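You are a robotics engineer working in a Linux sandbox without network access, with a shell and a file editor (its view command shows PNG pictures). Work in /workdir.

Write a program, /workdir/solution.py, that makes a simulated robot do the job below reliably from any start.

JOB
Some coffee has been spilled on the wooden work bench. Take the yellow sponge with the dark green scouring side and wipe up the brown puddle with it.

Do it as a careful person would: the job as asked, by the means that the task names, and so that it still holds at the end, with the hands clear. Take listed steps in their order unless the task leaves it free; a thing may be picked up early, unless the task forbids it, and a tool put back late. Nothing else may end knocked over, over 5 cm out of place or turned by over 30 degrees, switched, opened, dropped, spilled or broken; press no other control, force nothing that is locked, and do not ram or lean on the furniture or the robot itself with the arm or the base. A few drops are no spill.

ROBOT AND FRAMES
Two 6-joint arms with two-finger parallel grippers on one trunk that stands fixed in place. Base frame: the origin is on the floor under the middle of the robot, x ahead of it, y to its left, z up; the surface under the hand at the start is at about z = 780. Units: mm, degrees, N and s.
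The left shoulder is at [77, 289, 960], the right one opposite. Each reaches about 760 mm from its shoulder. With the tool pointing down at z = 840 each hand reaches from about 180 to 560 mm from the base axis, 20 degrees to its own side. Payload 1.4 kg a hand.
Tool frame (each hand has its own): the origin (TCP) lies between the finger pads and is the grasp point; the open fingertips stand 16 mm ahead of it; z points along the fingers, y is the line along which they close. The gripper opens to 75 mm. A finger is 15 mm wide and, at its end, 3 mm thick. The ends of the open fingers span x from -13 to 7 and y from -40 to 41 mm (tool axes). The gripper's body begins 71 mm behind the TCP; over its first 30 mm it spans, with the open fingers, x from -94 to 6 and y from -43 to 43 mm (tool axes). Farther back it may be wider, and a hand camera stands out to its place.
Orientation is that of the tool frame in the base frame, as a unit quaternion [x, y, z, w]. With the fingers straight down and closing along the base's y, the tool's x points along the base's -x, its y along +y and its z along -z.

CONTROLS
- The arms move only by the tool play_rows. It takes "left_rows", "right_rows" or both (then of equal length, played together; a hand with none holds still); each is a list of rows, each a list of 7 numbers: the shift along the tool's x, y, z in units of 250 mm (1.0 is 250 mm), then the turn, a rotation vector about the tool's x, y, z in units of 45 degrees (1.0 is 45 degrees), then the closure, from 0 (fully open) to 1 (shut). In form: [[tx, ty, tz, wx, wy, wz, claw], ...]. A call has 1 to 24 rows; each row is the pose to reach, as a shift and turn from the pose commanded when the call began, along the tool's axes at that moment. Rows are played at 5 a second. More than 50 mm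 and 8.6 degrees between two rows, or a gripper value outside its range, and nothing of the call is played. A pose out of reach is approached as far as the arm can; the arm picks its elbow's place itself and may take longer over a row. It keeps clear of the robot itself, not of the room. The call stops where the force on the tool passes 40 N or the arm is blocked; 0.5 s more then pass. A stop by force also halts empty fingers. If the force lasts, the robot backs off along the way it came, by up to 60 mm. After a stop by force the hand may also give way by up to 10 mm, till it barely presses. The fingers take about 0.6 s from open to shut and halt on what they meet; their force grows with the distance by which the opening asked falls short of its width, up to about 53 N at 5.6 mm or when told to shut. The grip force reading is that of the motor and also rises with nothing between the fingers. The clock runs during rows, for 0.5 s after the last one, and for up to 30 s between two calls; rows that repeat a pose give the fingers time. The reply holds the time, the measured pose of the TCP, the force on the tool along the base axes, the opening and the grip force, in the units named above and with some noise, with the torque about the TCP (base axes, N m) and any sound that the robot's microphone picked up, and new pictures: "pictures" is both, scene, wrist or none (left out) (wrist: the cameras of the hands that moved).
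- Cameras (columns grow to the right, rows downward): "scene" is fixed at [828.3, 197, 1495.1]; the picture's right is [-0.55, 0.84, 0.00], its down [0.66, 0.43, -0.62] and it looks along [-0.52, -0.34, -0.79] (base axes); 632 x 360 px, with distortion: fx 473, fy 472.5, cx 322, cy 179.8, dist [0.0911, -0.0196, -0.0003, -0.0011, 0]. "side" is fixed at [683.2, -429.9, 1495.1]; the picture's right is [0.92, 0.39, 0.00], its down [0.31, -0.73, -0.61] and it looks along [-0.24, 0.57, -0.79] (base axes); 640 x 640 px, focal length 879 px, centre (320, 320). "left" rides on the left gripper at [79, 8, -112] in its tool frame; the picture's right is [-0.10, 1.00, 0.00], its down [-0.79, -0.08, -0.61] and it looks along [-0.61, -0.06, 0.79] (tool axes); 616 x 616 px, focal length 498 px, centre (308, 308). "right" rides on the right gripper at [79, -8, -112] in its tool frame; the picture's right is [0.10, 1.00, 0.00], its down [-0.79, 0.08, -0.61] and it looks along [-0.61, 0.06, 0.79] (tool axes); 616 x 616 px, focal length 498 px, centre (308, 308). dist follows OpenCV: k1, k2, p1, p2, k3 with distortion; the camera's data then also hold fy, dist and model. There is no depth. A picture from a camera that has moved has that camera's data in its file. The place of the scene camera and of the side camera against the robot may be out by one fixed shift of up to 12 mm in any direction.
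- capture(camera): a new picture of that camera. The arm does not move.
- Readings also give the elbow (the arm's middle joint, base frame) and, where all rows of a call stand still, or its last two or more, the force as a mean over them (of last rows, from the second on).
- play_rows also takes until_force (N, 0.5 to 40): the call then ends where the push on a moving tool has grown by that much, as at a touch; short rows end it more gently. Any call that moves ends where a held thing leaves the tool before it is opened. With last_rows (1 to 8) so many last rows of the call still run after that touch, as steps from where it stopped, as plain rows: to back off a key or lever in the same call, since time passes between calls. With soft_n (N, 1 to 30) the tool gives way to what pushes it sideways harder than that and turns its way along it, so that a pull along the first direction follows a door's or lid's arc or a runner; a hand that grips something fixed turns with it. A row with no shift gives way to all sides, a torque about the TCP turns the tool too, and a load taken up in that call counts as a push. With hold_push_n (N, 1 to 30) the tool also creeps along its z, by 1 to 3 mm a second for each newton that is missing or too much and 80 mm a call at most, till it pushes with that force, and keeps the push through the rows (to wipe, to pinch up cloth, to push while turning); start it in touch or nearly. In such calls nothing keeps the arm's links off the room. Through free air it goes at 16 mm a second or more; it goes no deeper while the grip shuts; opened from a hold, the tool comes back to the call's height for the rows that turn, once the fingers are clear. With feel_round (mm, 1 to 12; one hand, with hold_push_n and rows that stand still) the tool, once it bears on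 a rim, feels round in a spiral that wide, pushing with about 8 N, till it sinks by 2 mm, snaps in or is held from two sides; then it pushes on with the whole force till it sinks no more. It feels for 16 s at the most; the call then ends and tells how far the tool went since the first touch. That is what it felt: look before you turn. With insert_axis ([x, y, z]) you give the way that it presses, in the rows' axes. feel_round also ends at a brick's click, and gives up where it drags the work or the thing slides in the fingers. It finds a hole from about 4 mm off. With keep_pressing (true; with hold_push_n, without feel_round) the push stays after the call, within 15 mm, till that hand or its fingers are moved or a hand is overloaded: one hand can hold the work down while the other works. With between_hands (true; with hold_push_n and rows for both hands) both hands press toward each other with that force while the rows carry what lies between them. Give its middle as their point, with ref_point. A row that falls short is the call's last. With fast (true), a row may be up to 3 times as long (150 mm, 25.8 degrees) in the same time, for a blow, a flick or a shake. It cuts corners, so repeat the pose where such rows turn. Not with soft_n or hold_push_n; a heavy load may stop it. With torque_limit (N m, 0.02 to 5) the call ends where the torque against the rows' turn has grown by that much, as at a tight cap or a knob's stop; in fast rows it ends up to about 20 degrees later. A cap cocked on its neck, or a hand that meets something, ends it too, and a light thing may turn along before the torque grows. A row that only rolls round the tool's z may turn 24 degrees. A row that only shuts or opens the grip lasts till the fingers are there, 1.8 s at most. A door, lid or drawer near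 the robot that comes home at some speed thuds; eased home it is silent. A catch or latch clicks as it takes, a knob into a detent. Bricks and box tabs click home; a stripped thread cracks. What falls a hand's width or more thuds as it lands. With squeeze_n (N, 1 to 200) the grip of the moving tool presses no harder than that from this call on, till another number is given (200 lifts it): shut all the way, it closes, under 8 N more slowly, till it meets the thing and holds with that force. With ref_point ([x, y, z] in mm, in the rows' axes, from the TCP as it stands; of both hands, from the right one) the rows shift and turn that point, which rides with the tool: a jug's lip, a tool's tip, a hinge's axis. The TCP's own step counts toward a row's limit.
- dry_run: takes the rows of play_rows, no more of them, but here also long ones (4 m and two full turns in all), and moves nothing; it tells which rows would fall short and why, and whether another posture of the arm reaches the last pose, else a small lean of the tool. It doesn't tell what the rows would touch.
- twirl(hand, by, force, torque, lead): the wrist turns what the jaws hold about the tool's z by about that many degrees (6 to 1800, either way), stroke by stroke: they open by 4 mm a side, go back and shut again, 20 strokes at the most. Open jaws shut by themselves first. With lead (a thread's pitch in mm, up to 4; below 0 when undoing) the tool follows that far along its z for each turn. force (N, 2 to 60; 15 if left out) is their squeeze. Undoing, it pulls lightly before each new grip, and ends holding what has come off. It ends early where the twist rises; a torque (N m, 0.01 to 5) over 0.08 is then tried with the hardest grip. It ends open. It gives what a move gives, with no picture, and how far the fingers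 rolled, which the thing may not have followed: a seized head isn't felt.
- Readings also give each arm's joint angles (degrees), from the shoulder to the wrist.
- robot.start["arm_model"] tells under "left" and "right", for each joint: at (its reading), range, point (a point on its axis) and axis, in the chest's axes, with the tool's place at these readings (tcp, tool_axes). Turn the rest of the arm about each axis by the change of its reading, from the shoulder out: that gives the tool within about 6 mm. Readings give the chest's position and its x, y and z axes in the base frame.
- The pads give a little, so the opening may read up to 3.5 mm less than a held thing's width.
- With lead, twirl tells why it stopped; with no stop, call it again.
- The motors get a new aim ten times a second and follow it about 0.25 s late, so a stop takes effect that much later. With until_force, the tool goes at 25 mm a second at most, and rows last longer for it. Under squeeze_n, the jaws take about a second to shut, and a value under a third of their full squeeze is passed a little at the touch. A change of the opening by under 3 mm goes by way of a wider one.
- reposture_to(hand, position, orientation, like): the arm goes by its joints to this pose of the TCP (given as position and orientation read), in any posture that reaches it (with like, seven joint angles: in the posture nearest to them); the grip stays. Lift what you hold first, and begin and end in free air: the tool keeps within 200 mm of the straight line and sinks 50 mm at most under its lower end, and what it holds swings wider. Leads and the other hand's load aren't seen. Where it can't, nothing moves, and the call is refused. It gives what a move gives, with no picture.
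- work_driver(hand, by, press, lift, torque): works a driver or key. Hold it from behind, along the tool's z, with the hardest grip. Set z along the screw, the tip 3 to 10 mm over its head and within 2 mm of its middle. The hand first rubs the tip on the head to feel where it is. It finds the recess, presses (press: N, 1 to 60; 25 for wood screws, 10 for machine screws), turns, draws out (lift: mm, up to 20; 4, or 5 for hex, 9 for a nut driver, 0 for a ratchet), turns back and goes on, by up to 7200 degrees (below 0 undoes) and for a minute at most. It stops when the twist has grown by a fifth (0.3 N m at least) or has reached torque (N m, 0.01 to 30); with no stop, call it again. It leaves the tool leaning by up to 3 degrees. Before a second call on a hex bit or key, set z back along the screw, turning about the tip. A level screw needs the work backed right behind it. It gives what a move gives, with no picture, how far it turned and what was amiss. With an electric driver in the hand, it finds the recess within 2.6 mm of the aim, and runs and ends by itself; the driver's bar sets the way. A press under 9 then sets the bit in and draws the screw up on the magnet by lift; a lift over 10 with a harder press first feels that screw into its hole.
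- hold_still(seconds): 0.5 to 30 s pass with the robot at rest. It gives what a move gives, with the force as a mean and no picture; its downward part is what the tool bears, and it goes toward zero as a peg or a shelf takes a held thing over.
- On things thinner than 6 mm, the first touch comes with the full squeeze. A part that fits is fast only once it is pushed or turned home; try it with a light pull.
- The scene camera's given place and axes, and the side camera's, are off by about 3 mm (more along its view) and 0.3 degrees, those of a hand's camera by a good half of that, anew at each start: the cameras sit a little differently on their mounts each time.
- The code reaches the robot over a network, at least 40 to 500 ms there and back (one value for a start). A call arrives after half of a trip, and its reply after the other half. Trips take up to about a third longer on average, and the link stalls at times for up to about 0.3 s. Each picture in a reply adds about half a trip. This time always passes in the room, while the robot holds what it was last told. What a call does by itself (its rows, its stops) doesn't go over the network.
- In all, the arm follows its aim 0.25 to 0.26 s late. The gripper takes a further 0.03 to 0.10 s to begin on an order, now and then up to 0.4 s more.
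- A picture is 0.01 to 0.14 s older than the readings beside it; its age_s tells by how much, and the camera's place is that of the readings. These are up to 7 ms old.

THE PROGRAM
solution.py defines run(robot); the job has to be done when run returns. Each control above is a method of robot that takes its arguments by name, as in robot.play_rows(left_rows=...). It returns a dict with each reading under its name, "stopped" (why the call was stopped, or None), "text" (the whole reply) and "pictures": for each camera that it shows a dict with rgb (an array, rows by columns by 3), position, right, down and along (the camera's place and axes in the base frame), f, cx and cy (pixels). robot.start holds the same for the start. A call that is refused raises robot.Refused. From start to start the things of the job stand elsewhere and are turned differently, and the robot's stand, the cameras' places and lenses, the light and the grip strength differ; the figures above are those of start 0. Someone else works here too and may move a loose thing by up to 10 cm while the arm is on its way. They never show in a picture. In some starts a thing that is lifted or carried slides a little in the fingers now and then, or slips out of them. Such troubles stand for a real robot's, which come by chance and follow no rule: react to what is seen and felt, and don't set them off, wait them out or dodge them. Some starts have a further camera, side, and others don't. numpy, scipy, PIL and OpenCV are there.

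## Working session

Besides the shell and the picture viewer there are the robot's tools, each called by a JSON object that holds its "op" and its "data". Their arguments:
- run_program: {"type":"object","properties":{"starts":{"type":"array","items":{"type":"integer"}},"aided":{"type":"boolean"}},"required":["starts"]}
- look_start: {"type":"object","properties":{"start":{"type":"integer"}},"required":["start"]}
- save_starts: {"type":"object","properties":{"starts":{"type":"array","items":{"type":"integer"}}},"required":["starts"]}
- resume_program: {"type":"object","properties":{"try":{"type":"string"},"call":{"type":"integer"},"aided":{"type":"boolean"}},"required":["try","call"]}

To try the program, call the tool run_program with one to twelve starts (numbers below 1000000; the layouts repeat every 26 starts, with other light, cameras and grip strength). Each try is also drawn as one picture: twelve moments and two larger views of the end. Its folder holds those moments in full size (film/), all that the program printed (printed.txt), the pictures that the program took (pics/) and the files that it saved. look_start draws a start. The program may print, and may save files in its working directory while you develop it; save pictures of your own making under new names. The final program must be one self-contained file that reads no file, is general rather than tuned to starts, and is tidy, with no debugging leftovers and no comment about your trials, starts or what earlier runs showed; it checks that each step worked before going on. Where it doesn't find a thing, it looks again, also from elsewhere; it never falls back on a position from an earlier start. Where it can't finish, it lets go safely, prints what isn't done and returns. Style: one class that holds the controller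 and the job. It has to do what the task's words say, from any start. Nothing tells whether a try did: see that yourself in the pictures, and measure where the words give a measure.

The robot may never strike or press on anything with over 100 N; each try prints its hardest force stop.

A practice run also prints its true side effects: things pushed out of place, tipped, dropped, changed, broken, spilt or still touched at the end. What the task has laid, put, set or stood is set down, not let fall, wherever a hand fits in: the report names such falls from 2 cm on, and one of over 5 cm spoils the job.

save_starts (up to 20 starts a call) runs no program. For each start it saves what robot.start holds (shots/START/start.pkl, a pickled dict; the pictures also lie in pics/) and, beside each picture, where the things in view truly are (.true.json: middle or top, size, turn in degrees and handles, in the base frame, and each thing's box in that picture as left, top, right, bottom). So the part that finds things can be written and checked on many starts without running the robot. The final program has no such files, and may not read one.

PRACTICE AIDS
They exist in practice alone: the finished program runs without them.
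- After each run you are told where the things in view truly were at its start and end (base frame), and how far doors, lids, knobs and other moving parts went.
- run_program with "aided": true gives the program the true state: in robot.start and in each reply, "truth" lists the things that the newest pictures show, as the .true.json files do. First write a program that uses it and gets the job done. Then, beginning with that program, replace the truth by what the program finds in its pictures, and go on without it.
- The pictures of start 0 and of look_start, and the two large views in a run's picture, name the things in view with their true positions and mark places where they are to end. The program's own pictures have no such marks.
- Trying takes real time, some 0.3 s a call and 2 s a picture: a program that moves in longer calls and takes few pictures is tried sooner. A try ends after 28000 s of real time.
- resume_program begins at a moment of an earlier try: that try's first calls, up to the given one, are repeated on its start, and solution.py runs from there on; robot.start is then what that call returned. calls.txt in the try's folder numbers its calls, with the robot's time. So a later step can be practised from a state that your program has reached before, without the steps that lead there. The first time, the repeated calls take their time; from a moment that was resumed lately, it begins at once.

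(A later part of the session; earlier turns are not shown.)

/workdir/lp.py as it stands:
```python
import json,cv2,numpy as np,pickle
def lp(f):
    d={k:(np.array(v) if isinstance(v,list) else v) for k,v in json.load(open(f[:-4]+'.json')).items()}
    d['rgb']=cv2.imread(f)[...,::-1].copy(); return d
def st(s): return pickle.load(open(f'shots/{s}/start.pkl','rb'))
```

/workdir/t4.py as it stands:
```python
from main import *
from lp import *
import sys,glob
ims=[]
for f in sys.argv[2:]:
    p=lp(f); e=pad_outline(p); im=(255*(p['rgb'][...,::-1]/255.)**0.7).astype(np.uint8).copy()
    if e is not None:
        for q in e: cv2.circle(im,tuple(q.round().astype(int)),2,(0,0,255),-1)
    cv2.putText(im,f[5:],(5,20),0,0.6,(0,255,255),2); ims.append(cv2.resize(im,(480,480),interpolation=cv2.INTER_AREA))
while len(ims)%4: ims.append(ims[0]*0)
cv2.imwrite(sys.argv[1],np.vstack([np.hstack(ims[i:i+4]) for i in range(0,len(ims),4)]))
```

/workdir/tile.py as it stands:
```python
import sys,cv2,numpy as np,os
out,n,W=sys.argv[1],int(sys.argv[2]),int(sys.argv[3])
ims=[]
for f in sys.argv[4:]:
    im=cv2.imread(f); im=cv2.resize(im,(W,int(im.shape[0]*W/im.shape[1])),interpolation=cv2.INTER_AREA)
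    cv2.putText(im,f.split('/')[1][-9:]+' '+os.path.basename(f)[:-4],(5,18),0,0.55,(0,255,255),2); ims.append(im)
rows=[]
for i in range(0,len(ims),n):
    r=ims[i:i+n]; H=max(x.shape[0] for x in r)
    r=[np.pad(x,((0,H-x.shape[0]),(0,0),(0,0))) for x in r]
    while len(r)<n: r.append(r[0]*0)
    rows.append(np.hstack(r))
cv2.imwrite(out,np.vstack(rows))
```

```bash
cd /workdir; head -14 runs/012_start55/dbg.txt | cut -c1-130; echo; grep -B16 "grasp.*False" runs/012_start57/dbg.txt | grep -v capture | cut -c1-150; grep -h "stopped\|reach\|meet" runs/01[12]_*/dbg.txt | sed 's/.*gap//' | cut -c1-150 | sort | uniq -c | head -30; ls runs/012_*/pics/000_side.png; python tile.py pics/t6.png 3 632 runs/012_start55/pics/00[1-5]_scene.png; python t4.py pics/t7.png $(ls runs/011_start15/pics/*right.png | sed -n 8,9p)  $(ls runs/012_start57/pics/*right.png | sed -n 4,5p)
```

```text
[1]     capture {'camera': 'scene'}
[1] find_puddle (pic) -> None 
[2]     r 7 t 2.8 [ 275.4 -401.8  998.9] F [-5.0, 2.4, -4.4] gap 74.8 0.1 
[2] work_with (left) -> None 
[3]     l 7 t 5.0 [351.8  60.5 977. ] F [-2.4, 2.5, -0.3] gap 75.1 0.0 
[4]     capture {'camera': 'scene'}
[4] find_puddle (pic) -> None 
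[5]     capture {'camera': 'left'}
[5] find_puddle (pic) -> mask(4504 at [403.5 -44.7]) 
[5] fit_level (pic, 0.5) -> Place([629.8 -36. ] 0.6) 
[5] survey () -> Place([629.8 -36. ] 0.6) 
[5] plan_grip (left, Place([629.8 -36. ] 0.6)) -> ((0, 42, 16), -22.6) 
[5] plan_press (left, Place([629.8 -36. ] 0.6), Place([629.8 -36. ] 0.6)) -> ((-31.1, 45, 6), 11.4) 
[5] plan_grip (right, Place([629.8 -36. ] 0.6)) -> ((0, 42, 2), 6.6) 

[7] fit_free  -> Pose([622.2 -62.4 816.9] yaw 11.7 tilt 0.5) tcp in sponge [-17.1  -2.4  56.3]
[7] calibrate  -> None shift [  8.9 -21.7 -14.9] twist [-0.2  3.7 -1.7]
[8]     r 2 t 9.6 [620.8 -62.  849.5] F [-8.7, -4.2, -0.6] gap 75.1 0.1 
[9] fit_free  -> Pose([622.7 -62.8 812. ] yaw 11.7 tilt 0.1) tcp in sponge [-1.7  1.1 37.5]
[9] calibrate  -> None shift [  8.9 -21.7 -14.9] twist [-0.2  3.8 -1.7]
[9] hover (Place([625.7 -62. ] 11.8), (0, 39, 2), 1.5) -> Place([622.7 -62.8] 11.7) 
[10]     r 6 t 11.9 [622.5 -61.3 810.1] F [0.2, 0.3, 2.0] gap 75.1 0.1 
[11]     r 1 t 12.9 [622.4 -62.7 802.8] F [-3.8, -1.7, 2.1] gap 75.1 0.0 
[12]     r 1 t 13.8 [621.9 -61.4 803. ] F [0.8, 0.0, 1.0] gap 75.1 0.1 
[13] fit_free  -> Pose([622.1 -62.5 811.3] yaw 11.7 tilt 0.4) tcp in sponge [ 0.1  1.1 -8.3]
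[14]     r 3 t 16.7 [622.9 -61.6 803.3] F [-5.3, -2.4, 0.5] gap 49.1 0.1 
[15]     r 3 t 18.2 [622.5 -61.4 803.2] F [-4.7, -1.7, 0.8] gap 75.0 0.0 
[16]     r 8 t 20.6 [621.4 -62.2 871. ] F [-4.7, -2.7, -3.2] gap 75.0 0.1 
[16] release () -> None 
[16] grasp (Place([625.7 -62. ] 11.8), (0, 39, 2)) -> False 
      1  48.8 10.8 stopped in row 2 (left hand): the held thing left the tool; the commanded pose is now the measured one stopped in row 2 (left hand): the he
      1  49.6 4.8 stopped in row 3 (left hand): the held thing left the tool; the commanded pose is now the measured one stopped in row 3 (left hand): the hel
      1  49.8 5.2 stopped in row 1 (right hand): the held thing left the tool; the commanded pose is now the measured one stopped in row 1 (right hand): the h
      1  50.1 4.1 stopped in row 2 (left hand): the held thing left the tool; the commanded pose is now the measured one stopped in row 2 (left hand): the hel
      1  50.3 11.6 stopped in row 1 (right hand): the held thing left the tool; the commanded pose is now the measured one stopped in row 1 (right hand): the 
      1  51.8 3.5 stopped in row 2 (left hand): the held thing left the tool; the commanded pose is now the measured one stopped in row 2 (left hand): the hel
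      1  52.1 2.8 stopped in row 2 (left hand): the held thing left the tool; the commanded pose is now the measured one stopped in row 2 (left hand): the hel
      1  52.2 3.5 stopped in row 2 (left hand): the held thing left the tool; the commanded pose is now the measured one stopped in row 2 (left hand): the hel
      1  52.2 3.6 stopped in row 1 (left hand): the held thing left the tool; the commanded pose is now the measured one stopped in row 1 (left hand): the hel
      1  52.4 3.1 stopped in row 2 (left hand): the held thing left the tool; the commanded pose is now the measured one stopped in row 2 (left hand): the hel
      1  52.4 4.7 stopped in row 2 (left hand): the held thing left the tool; the commanded pose is now the measured one stopped in row 2 (left hand): the hel
      1  52.5 3.5 stopped in row 2 (left hand): the held thing left the tool; the commanded pose is now the measured one stopped in row 2 (left hand): the hel
      1  52.6 3.9 stopped in row 3 (right hand): the held thing left the tool; the commanded pose is now the measured one stopped in row 3 (right hand): the h
      1  52.7 3.4 stopped in row 2 (left hand): the held thing left the tool; the commanded pose is now the measured one stopped in row 2 (left hand): the hel
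      1  52.7 3.8 stopped in row 2 (right hand): the held thing left the tool; the commanded pose is now the measured one stopped in row 2 (right hand): the h
      1  52.7 4.2 stopped in row 5 (left hand): the held thing left the tool; the commanded pose is now the measured one stopped in row 5 (left hand): the hel
      1  52.8 3.1 stopped in row 2 (left hand): the held thing left the tool; the commanded pose is now the measured one stopped in row 2 (left hand): the hel
      1  52.9 3.0 stopped in row 2 (left hand): the held thing left the tool; the commanded pose is now the measured one stopped in row 2 (left hand): the hel
runs/012_start53/pics/000_side.png
runs/012_start55/pics/000_side.png
runs/012_start57/pics/000_side.png
runs/012_start58/pics/000_side.png
runs/012_start59/pics/000_side.png
runs/012_start61/pics/000_side.png
runs/012_start62/pics/000_side.png
runs/012_start63/pics/000_side.png
```

View /workdir/pics/t6.png

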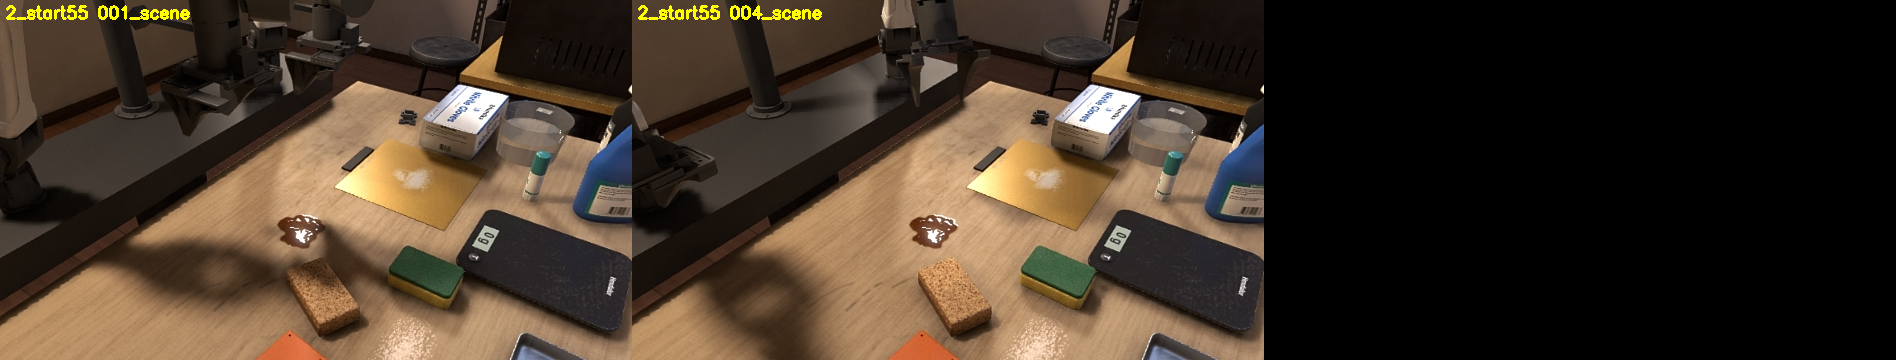

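View /workdir/pics/t7.png

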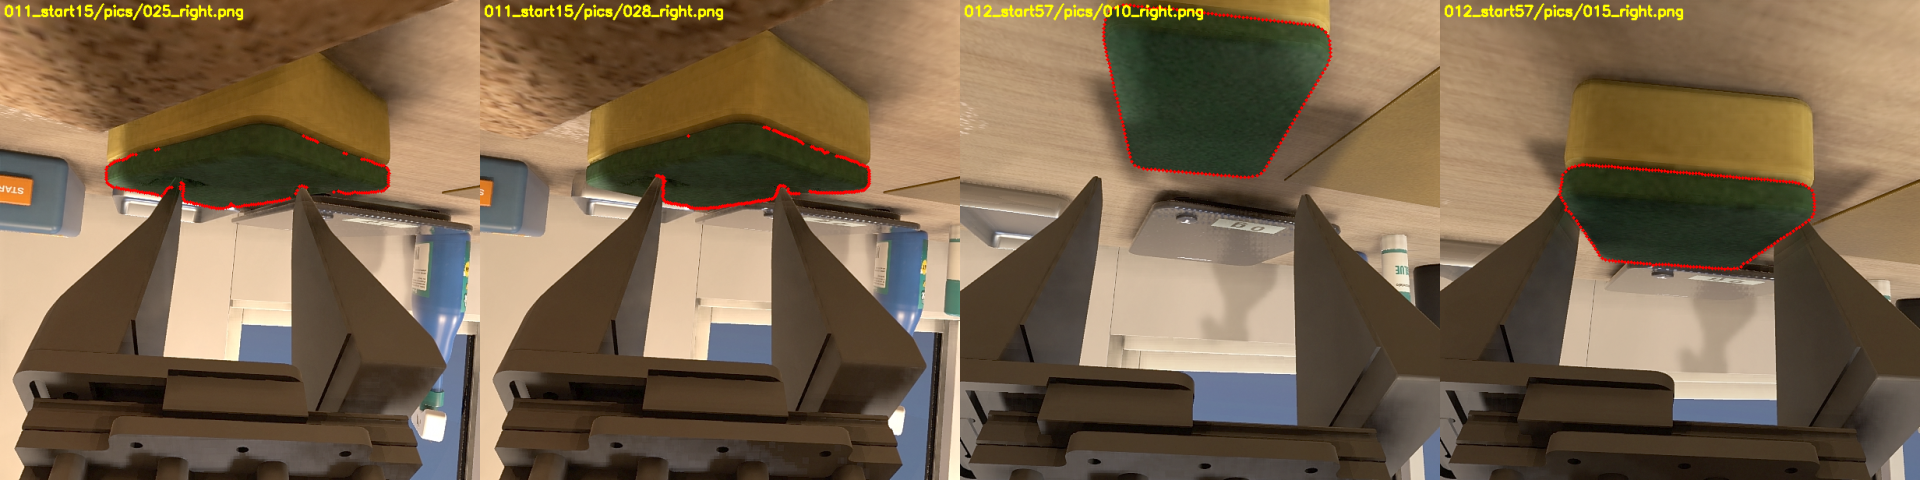

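```bash
cd /workdir && wc -l main.py && cat main.py
```

```text
751 main.py
"""Take the sponge, wipe up the coffee puddle with it and lay it down again.

The fixed cameras map the bench. The arm's readings are off by several degrees, so the hand camera
measures the sponge's green pad, which is known to lie level, and that corrects the readings.
Lengths are in mm and angles in degrees, in the base frame unless stated otherwise.
"""
from collections import namedtuple

import cv2
import numpy as np
from scipy import ndimage
from scipy.optimize import least_squares
from scipy.spatial.transform import Rotation

Pose = namedtuple("Pose", "p R")        # position and axes
Place = namedtuple("Place", "xy yaw")   # middle of the sponge and heading of its long side
Grip = namedtuple("Grip", "turn lean back")   # the tool's heading against the sponge, its lean, its offset

# The robot
SIDE = {"left": 1, "right": -1}
OTHER = {"left": "right", "right": "left"}
ARM_BASE = {hand: np.array([60.0, 300.0 * side, 960.0]) for hand, side in SIDE.items()}
SHOULDER_LINK, UPPER_ARM, FOREARM, WRIST_LINK = 20.0, 264.0, 252.2, 74.0
WRIST_ZERO, WRIST_RANGE, ROLL_RANGE = 76.2, 88.0, 118.0
MIN_STRETCH, MAX_STRETCH = 120.0, 510.0
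TRUNK_FRONT = 200.0
FULL_GAP = 75.0
WRIST = np.array([-44.0, 0.0, -166.3])   # this and the next three are in the tool frame
CAMERA = np.array([79.0, 0.0, -112.0])
VIEW_POINT = np.array([-46.0, 0.0, 140.0])
FINGER_EDGES = np.array([[[-5.3, 37.5, 14.3], [-15.3, 37.5, 3.1]],
                         [[7.5, 39.5, 13.2], [4.2, 45.3, -3.5]]])

# The bench and the sponge
UP = np.array([0.0, 0.0, 1.0])
LEVEL = 1 - UP
BENCH_Z = 780.0
CELL = 2.0
MAP = np.dstack(np.meshgrid(np.arange(220, 850, CELL), np.arange(-450, 450, CELL), [BENCH_Z], indexing="ij"))
SPONGE = np.array([94.8, 64.1, 32.0])
PAD_Z = BENCH_Z + SPONGE[2]
PAD_THICKNESS, PAD_CORNER, PAD_BEVEL = 6.6, 8.4, 1.6

# The job; heights are those of the TCP over the pad of the lying sponge
HOVER, CARRY, GRASP = 32.0, 40.0, -7.0
PRESS, SET_DOWN, WIPE = -9.0, -13.0, -21.0   # aimed below the touch, so that the soft arm bears down lightly
HOLD_GAP, PRESS_GAP = 49.0, 44.0
HOLD_FORCE = 1.5
WIPE_MARGIN, STROKE, PASSES = 12.0, 55.0, 3
TAKE_TRIES, ROUNDS = 12, 6


# ---------------------------------------------------------------- geometry

def turn(axis, degrees):
    """Rotation matrices about one axis, for one angle or an array of them."""
    matrices = Rotation.from_euler(axis, np.reshape(degrees, (-1, 1)), degrees=True).as_matrix()
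    return matrices.reshape(np.shape(degrees) + (3, 3))


def tool_axes(yaw, lean):
    """The fingers point down, tipped forward by lean toward the heading yaw."""
    return turn("z", yaw) @ turn("y", 180 - np.asarray(lean))


def bearing(vector):
    return np.degrees(np.arctan2(vector[..., 1], vector[..., 0]))


def wrap(angle, period=360):
    return (angle + period / 2) % period - period / 2


def at_height(xy, z):
    return np.insert(np.asarray(xy, float), 2, z, axis=-1)


def combinations(*choices):
    """One flat array for each list of choices, which together run through all combinations."""
    return [values.ravel() for values in np.meshgrid(*choices)]


def top_of(place):
    return Pose(at_height(place.xy, PAD_Z), turn("z", place.yaw))


def place_of(top):
    return Place(top.p[:2], bearing(top.R[:, 0]))


def agree(place, other, distance, angle):
    return np.linalg.norm(place.xy - other.xy) < distance and abs(wrap(place.yaw - other.yaw, 180)) < angle


def tool_pose(place, grip, height):
    """The tool's pose for a grip on the sponge at a place."""
    yaw = place.yaw + grip.turn
    offset = turn("z", yaw)[..., 0] * np.expand_dims(grip.back, -1)
    return Pose(at_height(place.xy, PAD_Z + height) - offset, tool_axes(yaw, grip.lean))


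def between(place, goal, share):
    return Place(place.xy + share * (goal.xy - place.xy), place.yaw + share * (goal.yaw - place.yaw))


def stopover(place, goal):
    """The place between turning and sliding to goal, and how far sideways the slide runs.

    Pulled sideways the sponge tips, so it is turned first or last, whichever slides it more lengthwise.
    """
    before, after = (np.abs(wrap(end.yaw - bearing(goal.xy - place.xy), 180)) for end in (place, goal))
    turn_first = after < before
    return (Place(np.where(turn_first[..., None], place.xy, goal.xy), np.where(turn_first, goal.yaw, place.yaw)),
            np.minimum(before, after))


def line(start, end, step):
    """Poses from start to end, close enough together to be played as rows."""
    spin = Rotation.from_matrix(start.R.T @ end.R).as_rotvec()
    count = int(max(np.linalg.norm(end.p - start.p) / step, np.degrees(np.linalg.norm(spin)) / min(7, step / 2))) + 1
    return [Pose(start.p + t * (end.p - start.p), start.R @ Rotation.from_rotvec(t * spin).as_matrix())
            for t in np.arange(1, count + 1) / count]


def arm_plane(hand, pose):
    """Axes whose x points from the arm's base toward its wrist."""
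    return turn("z", bearing(pose.p + pose.R @ WRIST - ARM_BASE[hand]))


def arm_slack(hand, pose):
    """Room left to the nearest limit of the arm (mm or degrees); below zero the pose is out of reach."""
    wrist = pose.p + pose.R @ WRIST - ARM_BASE[hand]
    axes = arm_plane(hand, pose).swapaxes(-1, -2) @ pose.R
    pitch = np.arctan2(axes[..., 0, 2], -axes[..., 2, 2])
    out = np.hypot(wrist[..., 0], wrist[..., 1]) - SHOULDER_LINK - WRIST_LINK * np.sin(pitch)
    up = wrist[..., 2] + WRIST_LINK * np.cos(pitch)
    stretch = np.hypot(out, up)
    droop = np.arccos(np.clip((FOREARM ** 2 + stretch ** 2 - UPPER_ARM ** 2) / (2 * FOREARM * stretch), -1, 1))
    bend = WRIST_ZERO + np.degrees(np.arctan2(up, out) - droop - pitch)
    roll = np.arccos(np.clip(-axes[..., 0, 0] * np.cos(pitch) - axes[..., 2, 0] * np.sin(pitch), -1, 1))
    return np.min([MAX_STRETCH - stretch, stretch - MIN_STRETCH, WRIST_RANGE - np.abs(bend),
                   ROLL_RANGE - np.degrees(roll), (pose.p + pose.R @ CAMERA)[..., 0] - TRUNK_FRONT], axis=0)


# ---------------------------------------------------------------- pictures

def project(picture, points):
    """The pixels at which points appear."""
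    rays = points - picture["position"]
    depth = np.maximum(rays @ picture["along"], 1.0)
    x = np.clip(rays @ picture["right"] / depth, -1.2, 1.2)
    y = np.clip(rays @ picture["down"] / depth, -1.2, 1.2)
    k1, k2, p1, p2, k3 = picture.get("dist", np.zeros(5))
    r2 = np.minimum(x * x + y * y, 1.2)
    gain = 1 + r2 * (k1 + r2 * (k2 + r2 * k3))
    u = x * gain + 2 * p1 * x * y + p2 * (r2 + 2 * x * x)
    v = y * gain + 2 * p2 * x * y + p1 * (r2 + 2 * y * y)
    return np.stack([picture["f"] * u + picture["cx"],
                     picture.get("fy", picture["f"]) * v + picture["cy"]], -1) - 0.5


def cast(picture, pixels, z):
    """The points at height z that pixels show."""
    lens = np.array([[picture["f"], 0, picture["cx"]], [0, picture.get("fy", picture["f"]), picture["cy"]], [0, 0, 1]])
    flat = cv2.undistortPoints(pixels[:, None] + 0.5, lens, np.array(picture.get("dist", np.zeros(5)), float))[:, 0]
    rays = flat @ np.array([picture["right"], picture["down"]]) + picture["along"]
    return picture["position"] + rays * (z - picture["position"][2]) / np.minimum(rays[:, 2:], -1e-3)


def inside(picture, pixels, border):
    rows, columns = picture["rgb"].shape[:2]
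    return np.all((pixels >= border) & (pixels <= np.array([columns, rows]) - 1 - border), -1)


def blur(image, sigma):
    return cv2.GaussianBlur(image, (0, 0), sigma)


def against_wood(picture):
    """The colours as multiples of the bench's own, which takes out exposure and colour cast."""
    pixels = project(picture, MAP[::3, ::3])
    u, v = pixels[inside(picture, pixels, 0)].astype(int).T
    rgb = picture["rgb"].astype(np.float32) + 1
    samples = rgb[v, u]
    red, yellow = np.log(samples[:, :2] / samples[:, 1:]).T
    wood = samples[(red > 0.05) & (red < 0.75) & (yellow > 0.15) & (yellow < 0.8) & (samples[:, 0] > 70)]
    return rgb / (np.median(wood, 0) if len(wood) > 30 else np.float32([160, 115, 75]))


# ---------------------------------------------------------------- the sponge in a picture

def pad_model():
    """Points on the rounded rim of the scouring pad, about the middle of its top."""
    points = []
    for inset, depth in ((0, PAD_THICKNESS), (0, PAD_BEVEL), (0.3 * PAD_BEVEL, 0.3 * PAD_BEVEL), (PAD_BEVEL, 0)):
        for quarter, signs in enumerate(((1, 1), (-1, 1), (-1, -1), (1, -1))):
            for angle in np.radians(np.linspace(0, 90, 5) + 90 * quarter):
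                arc = (PAD_CORNER - inset) * np.array([np.cos(angle), np.sin(angle)])
                points.append([*((SPONGE[:2] / 2 - PAD_CORNER) * signs + arc), -depth])
    return np.array(points)


PAD = pad_model()


def pad_outline(picture):
    """Subpixel points on the edge of the largest green patch, or None."""
    colours = against_wood(picture)
    r, g, b = cv2.split(blur(colours, 1.0))
    green = ndimage.binary_opening((g - r > 0.2 * (g + r + 0.02)) & (g > 0.75 * b), np.ones((3, 3)))
    contours, _ = cv2.findContours(green.astype(np.uint8), cv2.RETR_EXTERNAL, cv2.CHAIN_APPROX_NONE)
    contour = max(contours, key=cv2.contourArea, default=None)
    if contour is None or cv2.contourArea(contour) < 200:
        return None
    edge = ndimage.gaussian_filter1d(contour[:, 0].astype(float), 2, axis=0, mode="wrap")
    normal = (np.roll(edge, -4, 0) - np.roll(edge, 4, 0))[:, ::-1] * [-1, 1]
    normal /= np.linalg.norm(normal, axis=1, keepdims=True) + 1e-9
    probes = edge[:, None] + normal[:, None] * np.arange(-4, 4.1, 0.5)[:, None]
    redness = blur(colours[..., 0] - 0.6 * colours[..., 1], 0.8)
    profile = ndimage.map_coordinates(redness, [probes[..., 1], probes[..., 0]], order=1, mode="nearest")
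    inner = profile[:, :2].mean(1, keepdims=True)
    rise = profile[:, -2:].mean(1, keepdims=True) - inner
    beyond = np.clip((profile - inner) / np.maximum(rise, 1e-3), 0, 1).mean(1, keepdims=True)
    edge = (edge + normal * (0.5 - beyond) * 8.5)[inside(picture, edge, 5) & (rise[:, 0] > 0.03)]
    return edge[::max(1, len(edge) // 150)] if len(edge) > 40 else None


def hull(points):
    return points[cv2.convexHull(points.astype(np.float32), returnPoints=False)[:, 0]]


def hull_area(points):
    return cv2.contourArea(hull(points).astype(np.float32))


def outside_pad(picture, top, pixels):
    """How far each pixel lies outside the outline that a pad with this top would have."""
    corners = hull(project(picture, PAD @ top.R.T + top.p))
    normal = (np.roll(corners, -1, 0) - corners)[:, ::-1] * [1, -1]
    normal /= np.linalg.norm(normal, axis=1, keepdims=True) + 1e-12
    return (pixels @ normal.T - (corners * normal).sum(1)).max(1)


def fit_level(picture, quality):
    """The place of the lying sponge, or None unless that share of its pad is seen and fits."""
    edge = pad_outline(picture)
    if edge is None:
        return None
    middle = cast(picture, edge, PAD_Z).mean(0)[:2]
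    fit = min((least_squares(lambda v: outside_pad(picture, top_of(Place(v[:2], v[2])), edge),
                             [*middle, yaw], loss="cauchy", max_nfev=40) for yaw in (-60, 1, 60)),
              key=lambda result: result.cost)
    place = Place(fit.x[:2], wrap(fit.x[2], 180))
    top = top_of(place)
    seen, whole = hull_area(edge), hull_area(project(picture, PAD @ top.R.T + top.p))
    fitting = np.mean(np.abs(fit.fun) < 0.035 * np.sqrt(whole))
    return place if fitting * min(seen, whole) > quality * max(seen, whole) else None


def fit_free(picture, guess, tolerance):
    """The pose of the pad's top in a close picture, or None unless most of its edge fits within tolerance (px)."""
    edge = pad_outline(picture)
    if edge is None:
        return None

    def top(v):
        return Pose(guess.p + v[:3], Rotation.from_euler("zxy", v[3:], degrees=True).as_matrix() @ guess.R)

    def misfit(v, level):
        return np.r_[outside_pad(picture, top(v), edge), level * v[4:]]

    fit = least_squares(misfit, np.zeros(6), args=(10,), max_nfev=30)
    fit = least_squares(misfit, fit.x, args=(0.1,), loss="cauchy", f_scale=tolerance, max_nfev=40)
    return top(fit.x) if np.mean(np.abs(fit.fun) < tolerance) > 0.65 else None


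# ---------------------------------------------------------------- maps of the bench

def from_above(picture, image):
    """An image laid onto the cells of MAP, and the mask of the cells that it covers."""
    pixels = project(picture, MAP).astype(np.float32)
    return cv2.remap(image, pixels, None, cv2.INTER_LINEAR, borderMode=cv2.BORDER_REPLICATE), inside(picture, pixels, 2)


def grown(mask, by):
    return ndimage.distance_transform_edt(~mask) * CELL <= by if mask.any() else mask


def patches(mask, least_area):
    labels, _ = ndimage.label(mask)
    return [labels == k for k in np.flatnonzero(np.bincount(labels.ravel()) * CELL ** 2 >= least_area) if k]


def bench_colours(picture):
    """Per cell: brightness, and how much redder and yellower it is than wood in like shade; NaN if unseen."""
    logs, seen = from_above(picture, np.log(blur(against_wood(picture), 0.8) + 0.03))
    r, g, b = np.where(seen, np.moveaxis(blur(logs, 0.8), 2, 0), np.nan)
    shade = np.minimum(r, 0)
    return g, r - g + 0.15 * shade, g - b + 0.2 * shade


def wood_coloured(red, yellow):
    return (np.abs(red) < 0.17) & (np.abs(yellow) < 0.25)


def find_puddle(picture):
    """The mask of the brownest patch that is dark, ragged, wholly in view and ringed by wood, or None."""
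    light, red, yellow = bench_colours(picture)
    border, wood = grown(np.isnan(light), 4), wood_coloured(red, yellow)
    found = []
    for patch in patches(ndimage.binary_closing(red > 0.2, iterations=2), 1800):
        _, (length, width), _ = cv2.minAreaRect(np.argwhere(patch).astype(np.float32))
        ragged = patch.sum() < 0.84 * (length + 1) * (width + 1)
        on_wood = wood[grown(patch, 16) & ~grown(patch, 6)].mean() > 0.65 and not border[patch].any()
        if ragged and on_wood and np.median(light[patch]) < -0.65 and np.median(red[patch]) > 0.26:
            found.append(ndimage.binary_fill_holes(patch))
    return max(found, key=lambda patch: np.median(red[patch] + 0.3 * yellow[patch]), default=None)


def find_traces(picture, puddle):
    """The mask of the coffee that is left where the puddle was, or None if that spot is hidden."""
    _, red, _ = bench_colours(picture)
    near, around = grown(puddle, 10), grown(puddle, 25)
    traces = np.zeros_like(puddle)
    for patch in patches(red > 0.06, 30):
        if near[patch].mean() > 0.5 and around[patch].all() and red[patch].max() > 0.1:
            traces |= patch
    return traces if traces.any() or np.mean(red[puddle] > -0.2) > 0.9 else None


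def find_bare_wood(picture, sponge):
    """The mask of the cells that show plain wood, or only the sponge at its place."""
    _, red, yellow = bench_colours(picture)
    grey, seen = from_above(picture, blur(np.log(against_wood(picture)[..., :2].mean(2) + 0.15), 0.6))
< truncated lines 337-447 >
....hand], 8, dwell=2)
            if abs(self.now[self.hand + "_finger_gap"] - gap) < 3:
                break

    def rise(self):
        """Lift the working hand straight up, clear of the things on the bench."""
        tool = self.tool()
        if tool.p[2] < PAD_Z + 50:
            self.move(Pose(at_height(tool.p[:2], PAD_Z + 70), tool.R), step=12)

    def withdraw(self):
        """Bring both hands back to where they began."""
        self.rise()
        for hand in (self.hand, OTHER[self.hand]):
            if np.linalg.norm(self.aim[hand].p - self.rest[hand].p) > 1:
                self.command(hand, self.rest[hand], 40)

    def work_with(self, hand):
        """Make this the working hand and get the other one out of its way."""
        self.hand, idle = hand, OTHER[hand]
        self.command(idle, Pose(np.array([280.0, 400.0 * SIDE[idle], 1000.0]), tool_axes(0, 0)), 40)

    def look_at(self, point):
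        """Show a point to the hand camera, from as steep an angle as the arm allows."""
        lean = np.arange(0, 50, 5)
        axes = tool_axes(bearing(point - ARM_BASE[self.hand]), lean)
        poses = Pose(point - axes @ VIEW_POINT, axes)
        best = np.argmax(np.minimum(self.slack(self.hand, poses), 20) - 0.2 * np.abs(lean - 20))
        self.move(Pose(poses.p[best], poses.R[best]))

    # ------------------------------------------------------------ looking

    def hand_picture(self):
        """A picture from the working hand, with the camera's true place and axes."""
        picture = self.robot.capture(camera=self.hand)["pictures"][self.hand]
        read, tool = self.read(self.hand), self.tool()
        skew = tool.R @ read.R.T
        position = tool.p + skew @ (picture["position"] - read.p) + tool.R @ self.mount[self.hand]
        return dict(picture, position=position, **{axis: skew @ picture[axis] for axis in ("right", "down", "along")})

    def fixed_pictures(self):
        for camera in ("scene", "side"):
            if camera in self.robot.start["pictures"]:
                yield self.robot.capture(camera=camera)["pictures"][camera]

    def other_views(self):
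        """Pictures taken with the hands in ever new places, for as long as more are asked for."""
        for hand, side in SIDE.items():
            self.work_with(hand)
            for x, y in ((420, 0), (420, 150), (600, 150), (600, 0)):
                self.look_at(np.array([x, y * side, BENCH_Z + 80]))
                yield from self.fixed_pictures()
                yield self.hand_picture()

    def search(self, name, find, pictures):
        """Look for a thing in these pictures, then from elsewhere."""
        for views in (pictures, self.other_views()):
            for picture in views:
                found = find(picture)
                if found is not None:
                    return found
        raise RuntimeError(f"the {name} is nowhere to be seen")

    def survey(self):
        """Map the bench with the hands out of the way, and return the sponge's place."""
        self.withdraw()
        pictures = list(self.fixed_pictures())
        if self.puddle is None:
            self.puddle = self.search("puddle", find_puddle, pictures)
        place = self.search("sponge", lambda picture: fit_level(picture, 0.5), pictures)
        bare = np.any([find_bare_wood(picture, place) for picture in pictures], axis=0)
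        self.clutter = blur((~bare | grown(self.puddle, 10)).astype(np.float32), 3)
        return place

    def sight(self, place, distance, angle, dented=False):
        """The pad's pose in the hand camera, or None unless it lies about level and near place."""
        top = fit_free(self.hand_picture(), top_of(place), 6.0 if dented else 1.0)
        if top is None or top.R[2, 2] < np.cos(np.radians(angle)) or abs(top.p[2] - PAD_Z) > distance:
            return None
        return top if agree(place_of(top), place, distance, angle) else None

    def look_closely(self, place):
        """Tie the working hand's readings to the map by the sponge. Tells whether that is still at place."""
        self.look_at(top_of(place).p)
        top = self.sight(place, 60, 20)
        again = next(filter(None, (fit_level(picture, 0.8) for picture in self.fixed_pictures())), place)
        if top is None or not agree(again, place, 15, 6):
            return False
        self.calibrate(top, place)
        return True

    def coffee_left(self, pictures):
        """Whether these pictures show coffee, or None if none shows the spot. Traces are added to the puddle."""
        shown = [traces for traces in (find_traces(picture, self.puddle) for picture in pictures) if traces is not None]
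        return bool(np.any(shown)) if shown else None

    # ------------------------------------------------------------ planning

    def plan_grip(self, hand, place):
        """The best grip across the sponge's width, and the arm's slack in it."""
        grips = Grip(*combinations((0, 180), np.arange(6, 43, 3), (2, 9, 16)))
        slack = self.slack(hand, tool_pose(place, grips, GRASP), tool_pose(place, grips, CARRY + 15))
        best = np.argmax(2 * np.minimum(slack, 6) + 0.5 * np.minimum(slack, 20)
                         - 0.3 * np.abs(grips.lean - 30) - 0.6 * grips.back)
        return Grip(*(values[best] for values in grips)), slack[best]

    def plan_press(self, hand, place, goal):
        """The best way to set the fingertips on the pad to bring it to goal, and the arm's slack at the outset."""
        ahead = bearing(place.xy - ARM_BASE[hand][:2]) - place.yaw
        grips = Grip(*combinations(ahead + np.arange(-45, 46, 5), np.arange(24, 46, 3), np.arange(2, 23, 4)))
        first, last = (self.slack(hand, tool_pose(end, grips, PRESS)) for end in (place, goal))
        best = np.argmax(3 * np.minimum(first, 5) + np.minimum(last, 10) + 0.3 * np.minimum(first, 20)
                         - 0.3 * np.abs(grips.lean - 39) - 0.8 * grips.back)
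        return Grip(*(values[best] for values in grips)), first[best]

    def plan_place(self, near, grip, room, sliding):
        """A free place close to near where this grip has room; if sliding, the way there counts too."""
        steps = np.arange(-150, 151, 15)
        dx, dy, spin = combinations(steps, steps, np.arange(-90, 91, 15))
        places, distance = Place(near.xy + np.c_[dx, dy], near.yaw + spin), np.hypot(dx, dy)
        slack = np.max([self.slack(self.hand, tool_pose(places, grip._replace(turn=end), CARRY)) for end in (0, 180)], 0)
        cost = 10 * np.maximum(room - slack, 0) + distance + 0.7 * np.abs(spin) + 600 * clutter_under(self.clutter, places)
        if sliding:
            via, sideways = stopover(near, places)
            way = [between(*leg, share) for leg in ((near, via), (via, places)) for share in (1 / 3, 2 / 3, 1)]
            cost += 1000 * np.max([clutter_under(self.clutter, place) for place in way], axis=0)
            cost += 0.15 * distance * np.maximum(sideways - 25, 0)
        best = np.argmin(cost)
        return Place(places.xy[best], places.yaw[best])

    def plan_strokes(self):
        """Four corners between which the sponge overlaps all of the puddle, in reach and clear of other things."""
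        clutter = self.clutter * ~grown(self.puddle, 16)
        spill = MAP[self.puddle][:, :2]
        ahead = bearing(spill.mean(0) - ARM_BASE[self.hand][:2])
        plans = []
        for swing, share in zip(*combinations(np.arange(-60, 61, 10), (0.5, 0.75, 1))):
            axes = turn("z", ahead + swing)[:2, :2]
            low, high = (spill @ axes).min(0), (spill @ axes).max(0)
            half = np.maximum((high - low - SPONGE[:2]) / 2 + WIPE_MARGIN, 5)
            extra = max(STROKE - 2 * half[0], 0)
            near, far = -half[0] - share * extra, half[0] + (1 - share) * extra
            corners = (low + high) / 2 + np.array([[near, half[1]], [far, half[1]], [far, -half[1]], [near, -half[1]]])
            places = Place(corners @ axes.T, np.full(4, ahead + swing))
            slack = self.slack(self.hand, tool_pose(places, self.grip, WIPE)).min()
            cost = 3 * max(25 - slack, 0) + 300 * clutter_under(clutter, places).sum() + 0.2 * abs(swing) + 10 * share
            plans.append((cost, [Place(*corner) for corner in zip(*places)]))
        return min(plans, key=lambda plan: plan[0])[1]

    # ------------------------------------------------------------ taking the sponge

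    def hover(self, place, grip, tolerance):
        """Centre the fingers over the sponge by eye. Returns its place, or None if that fails."""
        approach = [(grip._replace(back=grip.back + 20), HOVER + 20), (grip, HOVER)]
        for _ in range(10):
            if approach:
                self.move(tool_pose(place, *approach.pop(0)), step=20)
            top = self.sight(place, 25, 12)
            if top is None:
                return None
            place = place_of(top)
            self.calibrate(top, place)
            if not approach:
                axes = turn("z", place.yaw + grip.turn)
                missing = (tool_pose(place, grip, HOVER).p - self.tool().p) @ axes
                off = np.abs(missing) > [5, tolerance, 10]
                if not off.any():
                    return place
                self.nudge(axes @ (missing * off * [0.6, 0.9, 0.5]))
        return None

    def holding(self):
        return self.grip is not None and self.now[self.hand + "_grip_force"] > HOLD_FORCE

    def grasp(self, place, grip):
        """Lower the fingers round the sponge and pinch it. Tells whether it is held."""
        place = self.hover(place, grip, 1.5)
        if place is None:
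            return False
        goal = tool_pose(place, grip, GRASP)
        self.close_in(goal, UP, 1.5)
        top = self.sight(place, 10, 8, dented=True)
        if top is None or self.tool().p[2] > goal.p[2] + 4:
            return False
        self.grip = grip._replace(turn=0)
        self.set_gap(HOLD_GAP)
        if not self.holding():
            self.release()
            return False
        self.home = self.home or place
        return True

    def draw_nearer(self, place):
        """With two fingertips on its pad, either turn or slide the sponge toward where it can be gripped."""
        goal = self.plan_place(place, Grip(0, 36, 2), 25, sliding=True)
        via, _ = stopover(place, goal)
        if not agree(via, place, 20, 10):
            goal = via
        press, slack = self.plan_press(self.hand, place, goal)
        place = self.hover(place, press, 3) if slack > -5 else None
        if place is None:
            return
        self.set_gap(PRESS_GAP)
        steps = 1 + int(max(np.linalg.norm(goal.xy - place.xy), abs(goal.yaw - place.yaw)) / 25)
        for share in np.linspace(0, 1, steps + 1):
            step = between(place, goal, share)
            pose = tool_pose(step, press, PRESS)
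            if not self.move(pose, step=8):
                break
            self.close_in(pose, LEVEL, 10)
            if self.sight(step, 22, 14, dented=True) is None:
                break
        tool = self.tool()
        self.move(Pose(at_height(tool.p[:2], PAD_Z + HOVER), tool.R), step=12)
        self.rise()
        self.set_gap(FULL_GAP)

    def take(self):
        """Get hold of the sponge with the hand that reaches it best."""
        for _ in range(TAKE_TRIES):
            place = self.survey()
            ease = {hand: (np.clip(self.plan_grip(hand, place)[1], 0, 15), self.plan_press(hand, place, place)[1])
                    for hand in SIDE}
            self.work_with(max(ease, key=ease.get))
            if not self.look_closely(place):
                continue
            grip, slack = self.plan_grip(self.hand, place)
            if slack < 3:
                self.draw_nearer(place)
            elif self.grasp(place, grip):
                return
        raise RuntimeError("the sponge could not be taken")

    # ------------------------------------------------------------ working with the sponge

    def carry(self, pose, step):
        """Move the held sponge. Tells whether it is still held and the move went through."""
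        return any(self.holding() and self.move(pose, step) for _ in range(4)) and self.holding()

    def carry_over(self, place):
        """Lift the sponge and bring it above a place."""
        tool = self.tool()
        lifted = Pose(at_height(tool.p[:2], PAD_Z + CARRY), tool.R)
        if self.carry(lifted, 10):
            self.close_in(lifted, UP, 5)
        return self.carry(tool_pose(place, self.grip, CARRY), 20)

    def wipe(self):
        """Rub the sponge to and fro over the puddle. Tells whether it stayed in the hand."""
        corners = self.plan_strokes()
        if not self.carry_over(corners[0]):
            return False
        for corner in [0] + [1, 0, 3, 2, 1, 2, 3, 0] * PASSES:
            pose = tool_pose(corners[corner], self.grip, WIPE)
            if self.carry(pose, 8):
                self.close_in(pose, LEVEL, 5)
        return self.holding()

    def carry_home(self):
        """Bring the sponge above where it was taken, or the nearest free place in reach."""
        place = self.plan_place(self.home, self.grip, 3, sliding=False)
        ends = [Place(place.xy, place.yaw + end) for end in (0, 180)]
        return self.carry_over(max(ends, key=lambda end: self.slack(self.hand, tool_pose(end, self.grip, CARRY))))

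    def release(self):
        """Lower the sponge onto the bench if it is still held, open the fingers and lift them clear."""
        if self.holding():
            aim = self.aim[self.hand].p + self.shift[self.hand]
            self.nudge((PAD_Z + SET_DOWN - aim[2]) * UP)
            if self.tool().p[2] > PAD_Z + GRASP + 2:
                self.nudge(-6 * UP)
        self.grip = None
        self.set_gap(FULL_GAP)
        self.rise()

    def bench_is_clean(self):
        """Look at the wiped spot from close by and through the fixed cameras."""
        self.look_at(MAP[self.puddle].mean(0) + 20 * UP)
        close_up = self.hand_picture()
        self.withdraw()
        return self.coffee_left([close_up, *self.fixed_pictures()]) is False

    def do_job(self):
        wiped = False
        for _ in range(ROUNDS):
            if not self.holding():
                self.take()
            wiped |= self.wipe()
            if self.carry_home() and self.coffee_left(self.fixed_pictures()):
                continue
            self.release()
            if wiped and self.bench_is_clean():
                return
        raise RuntimeError("the bench is not seen to be clean")

    def run(self):
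        try:
            self.do_job()
            print("The coffee is wiped up and the sponge lies on the bench again.")
        except (RuntimeError, self.robot.Refused) as trouble:
            print(f"The coffee is not all wiped up: {trouble}.")
            self.release()
            self.withdraw()


def run(robot):
    Wiper(robot).run()
```

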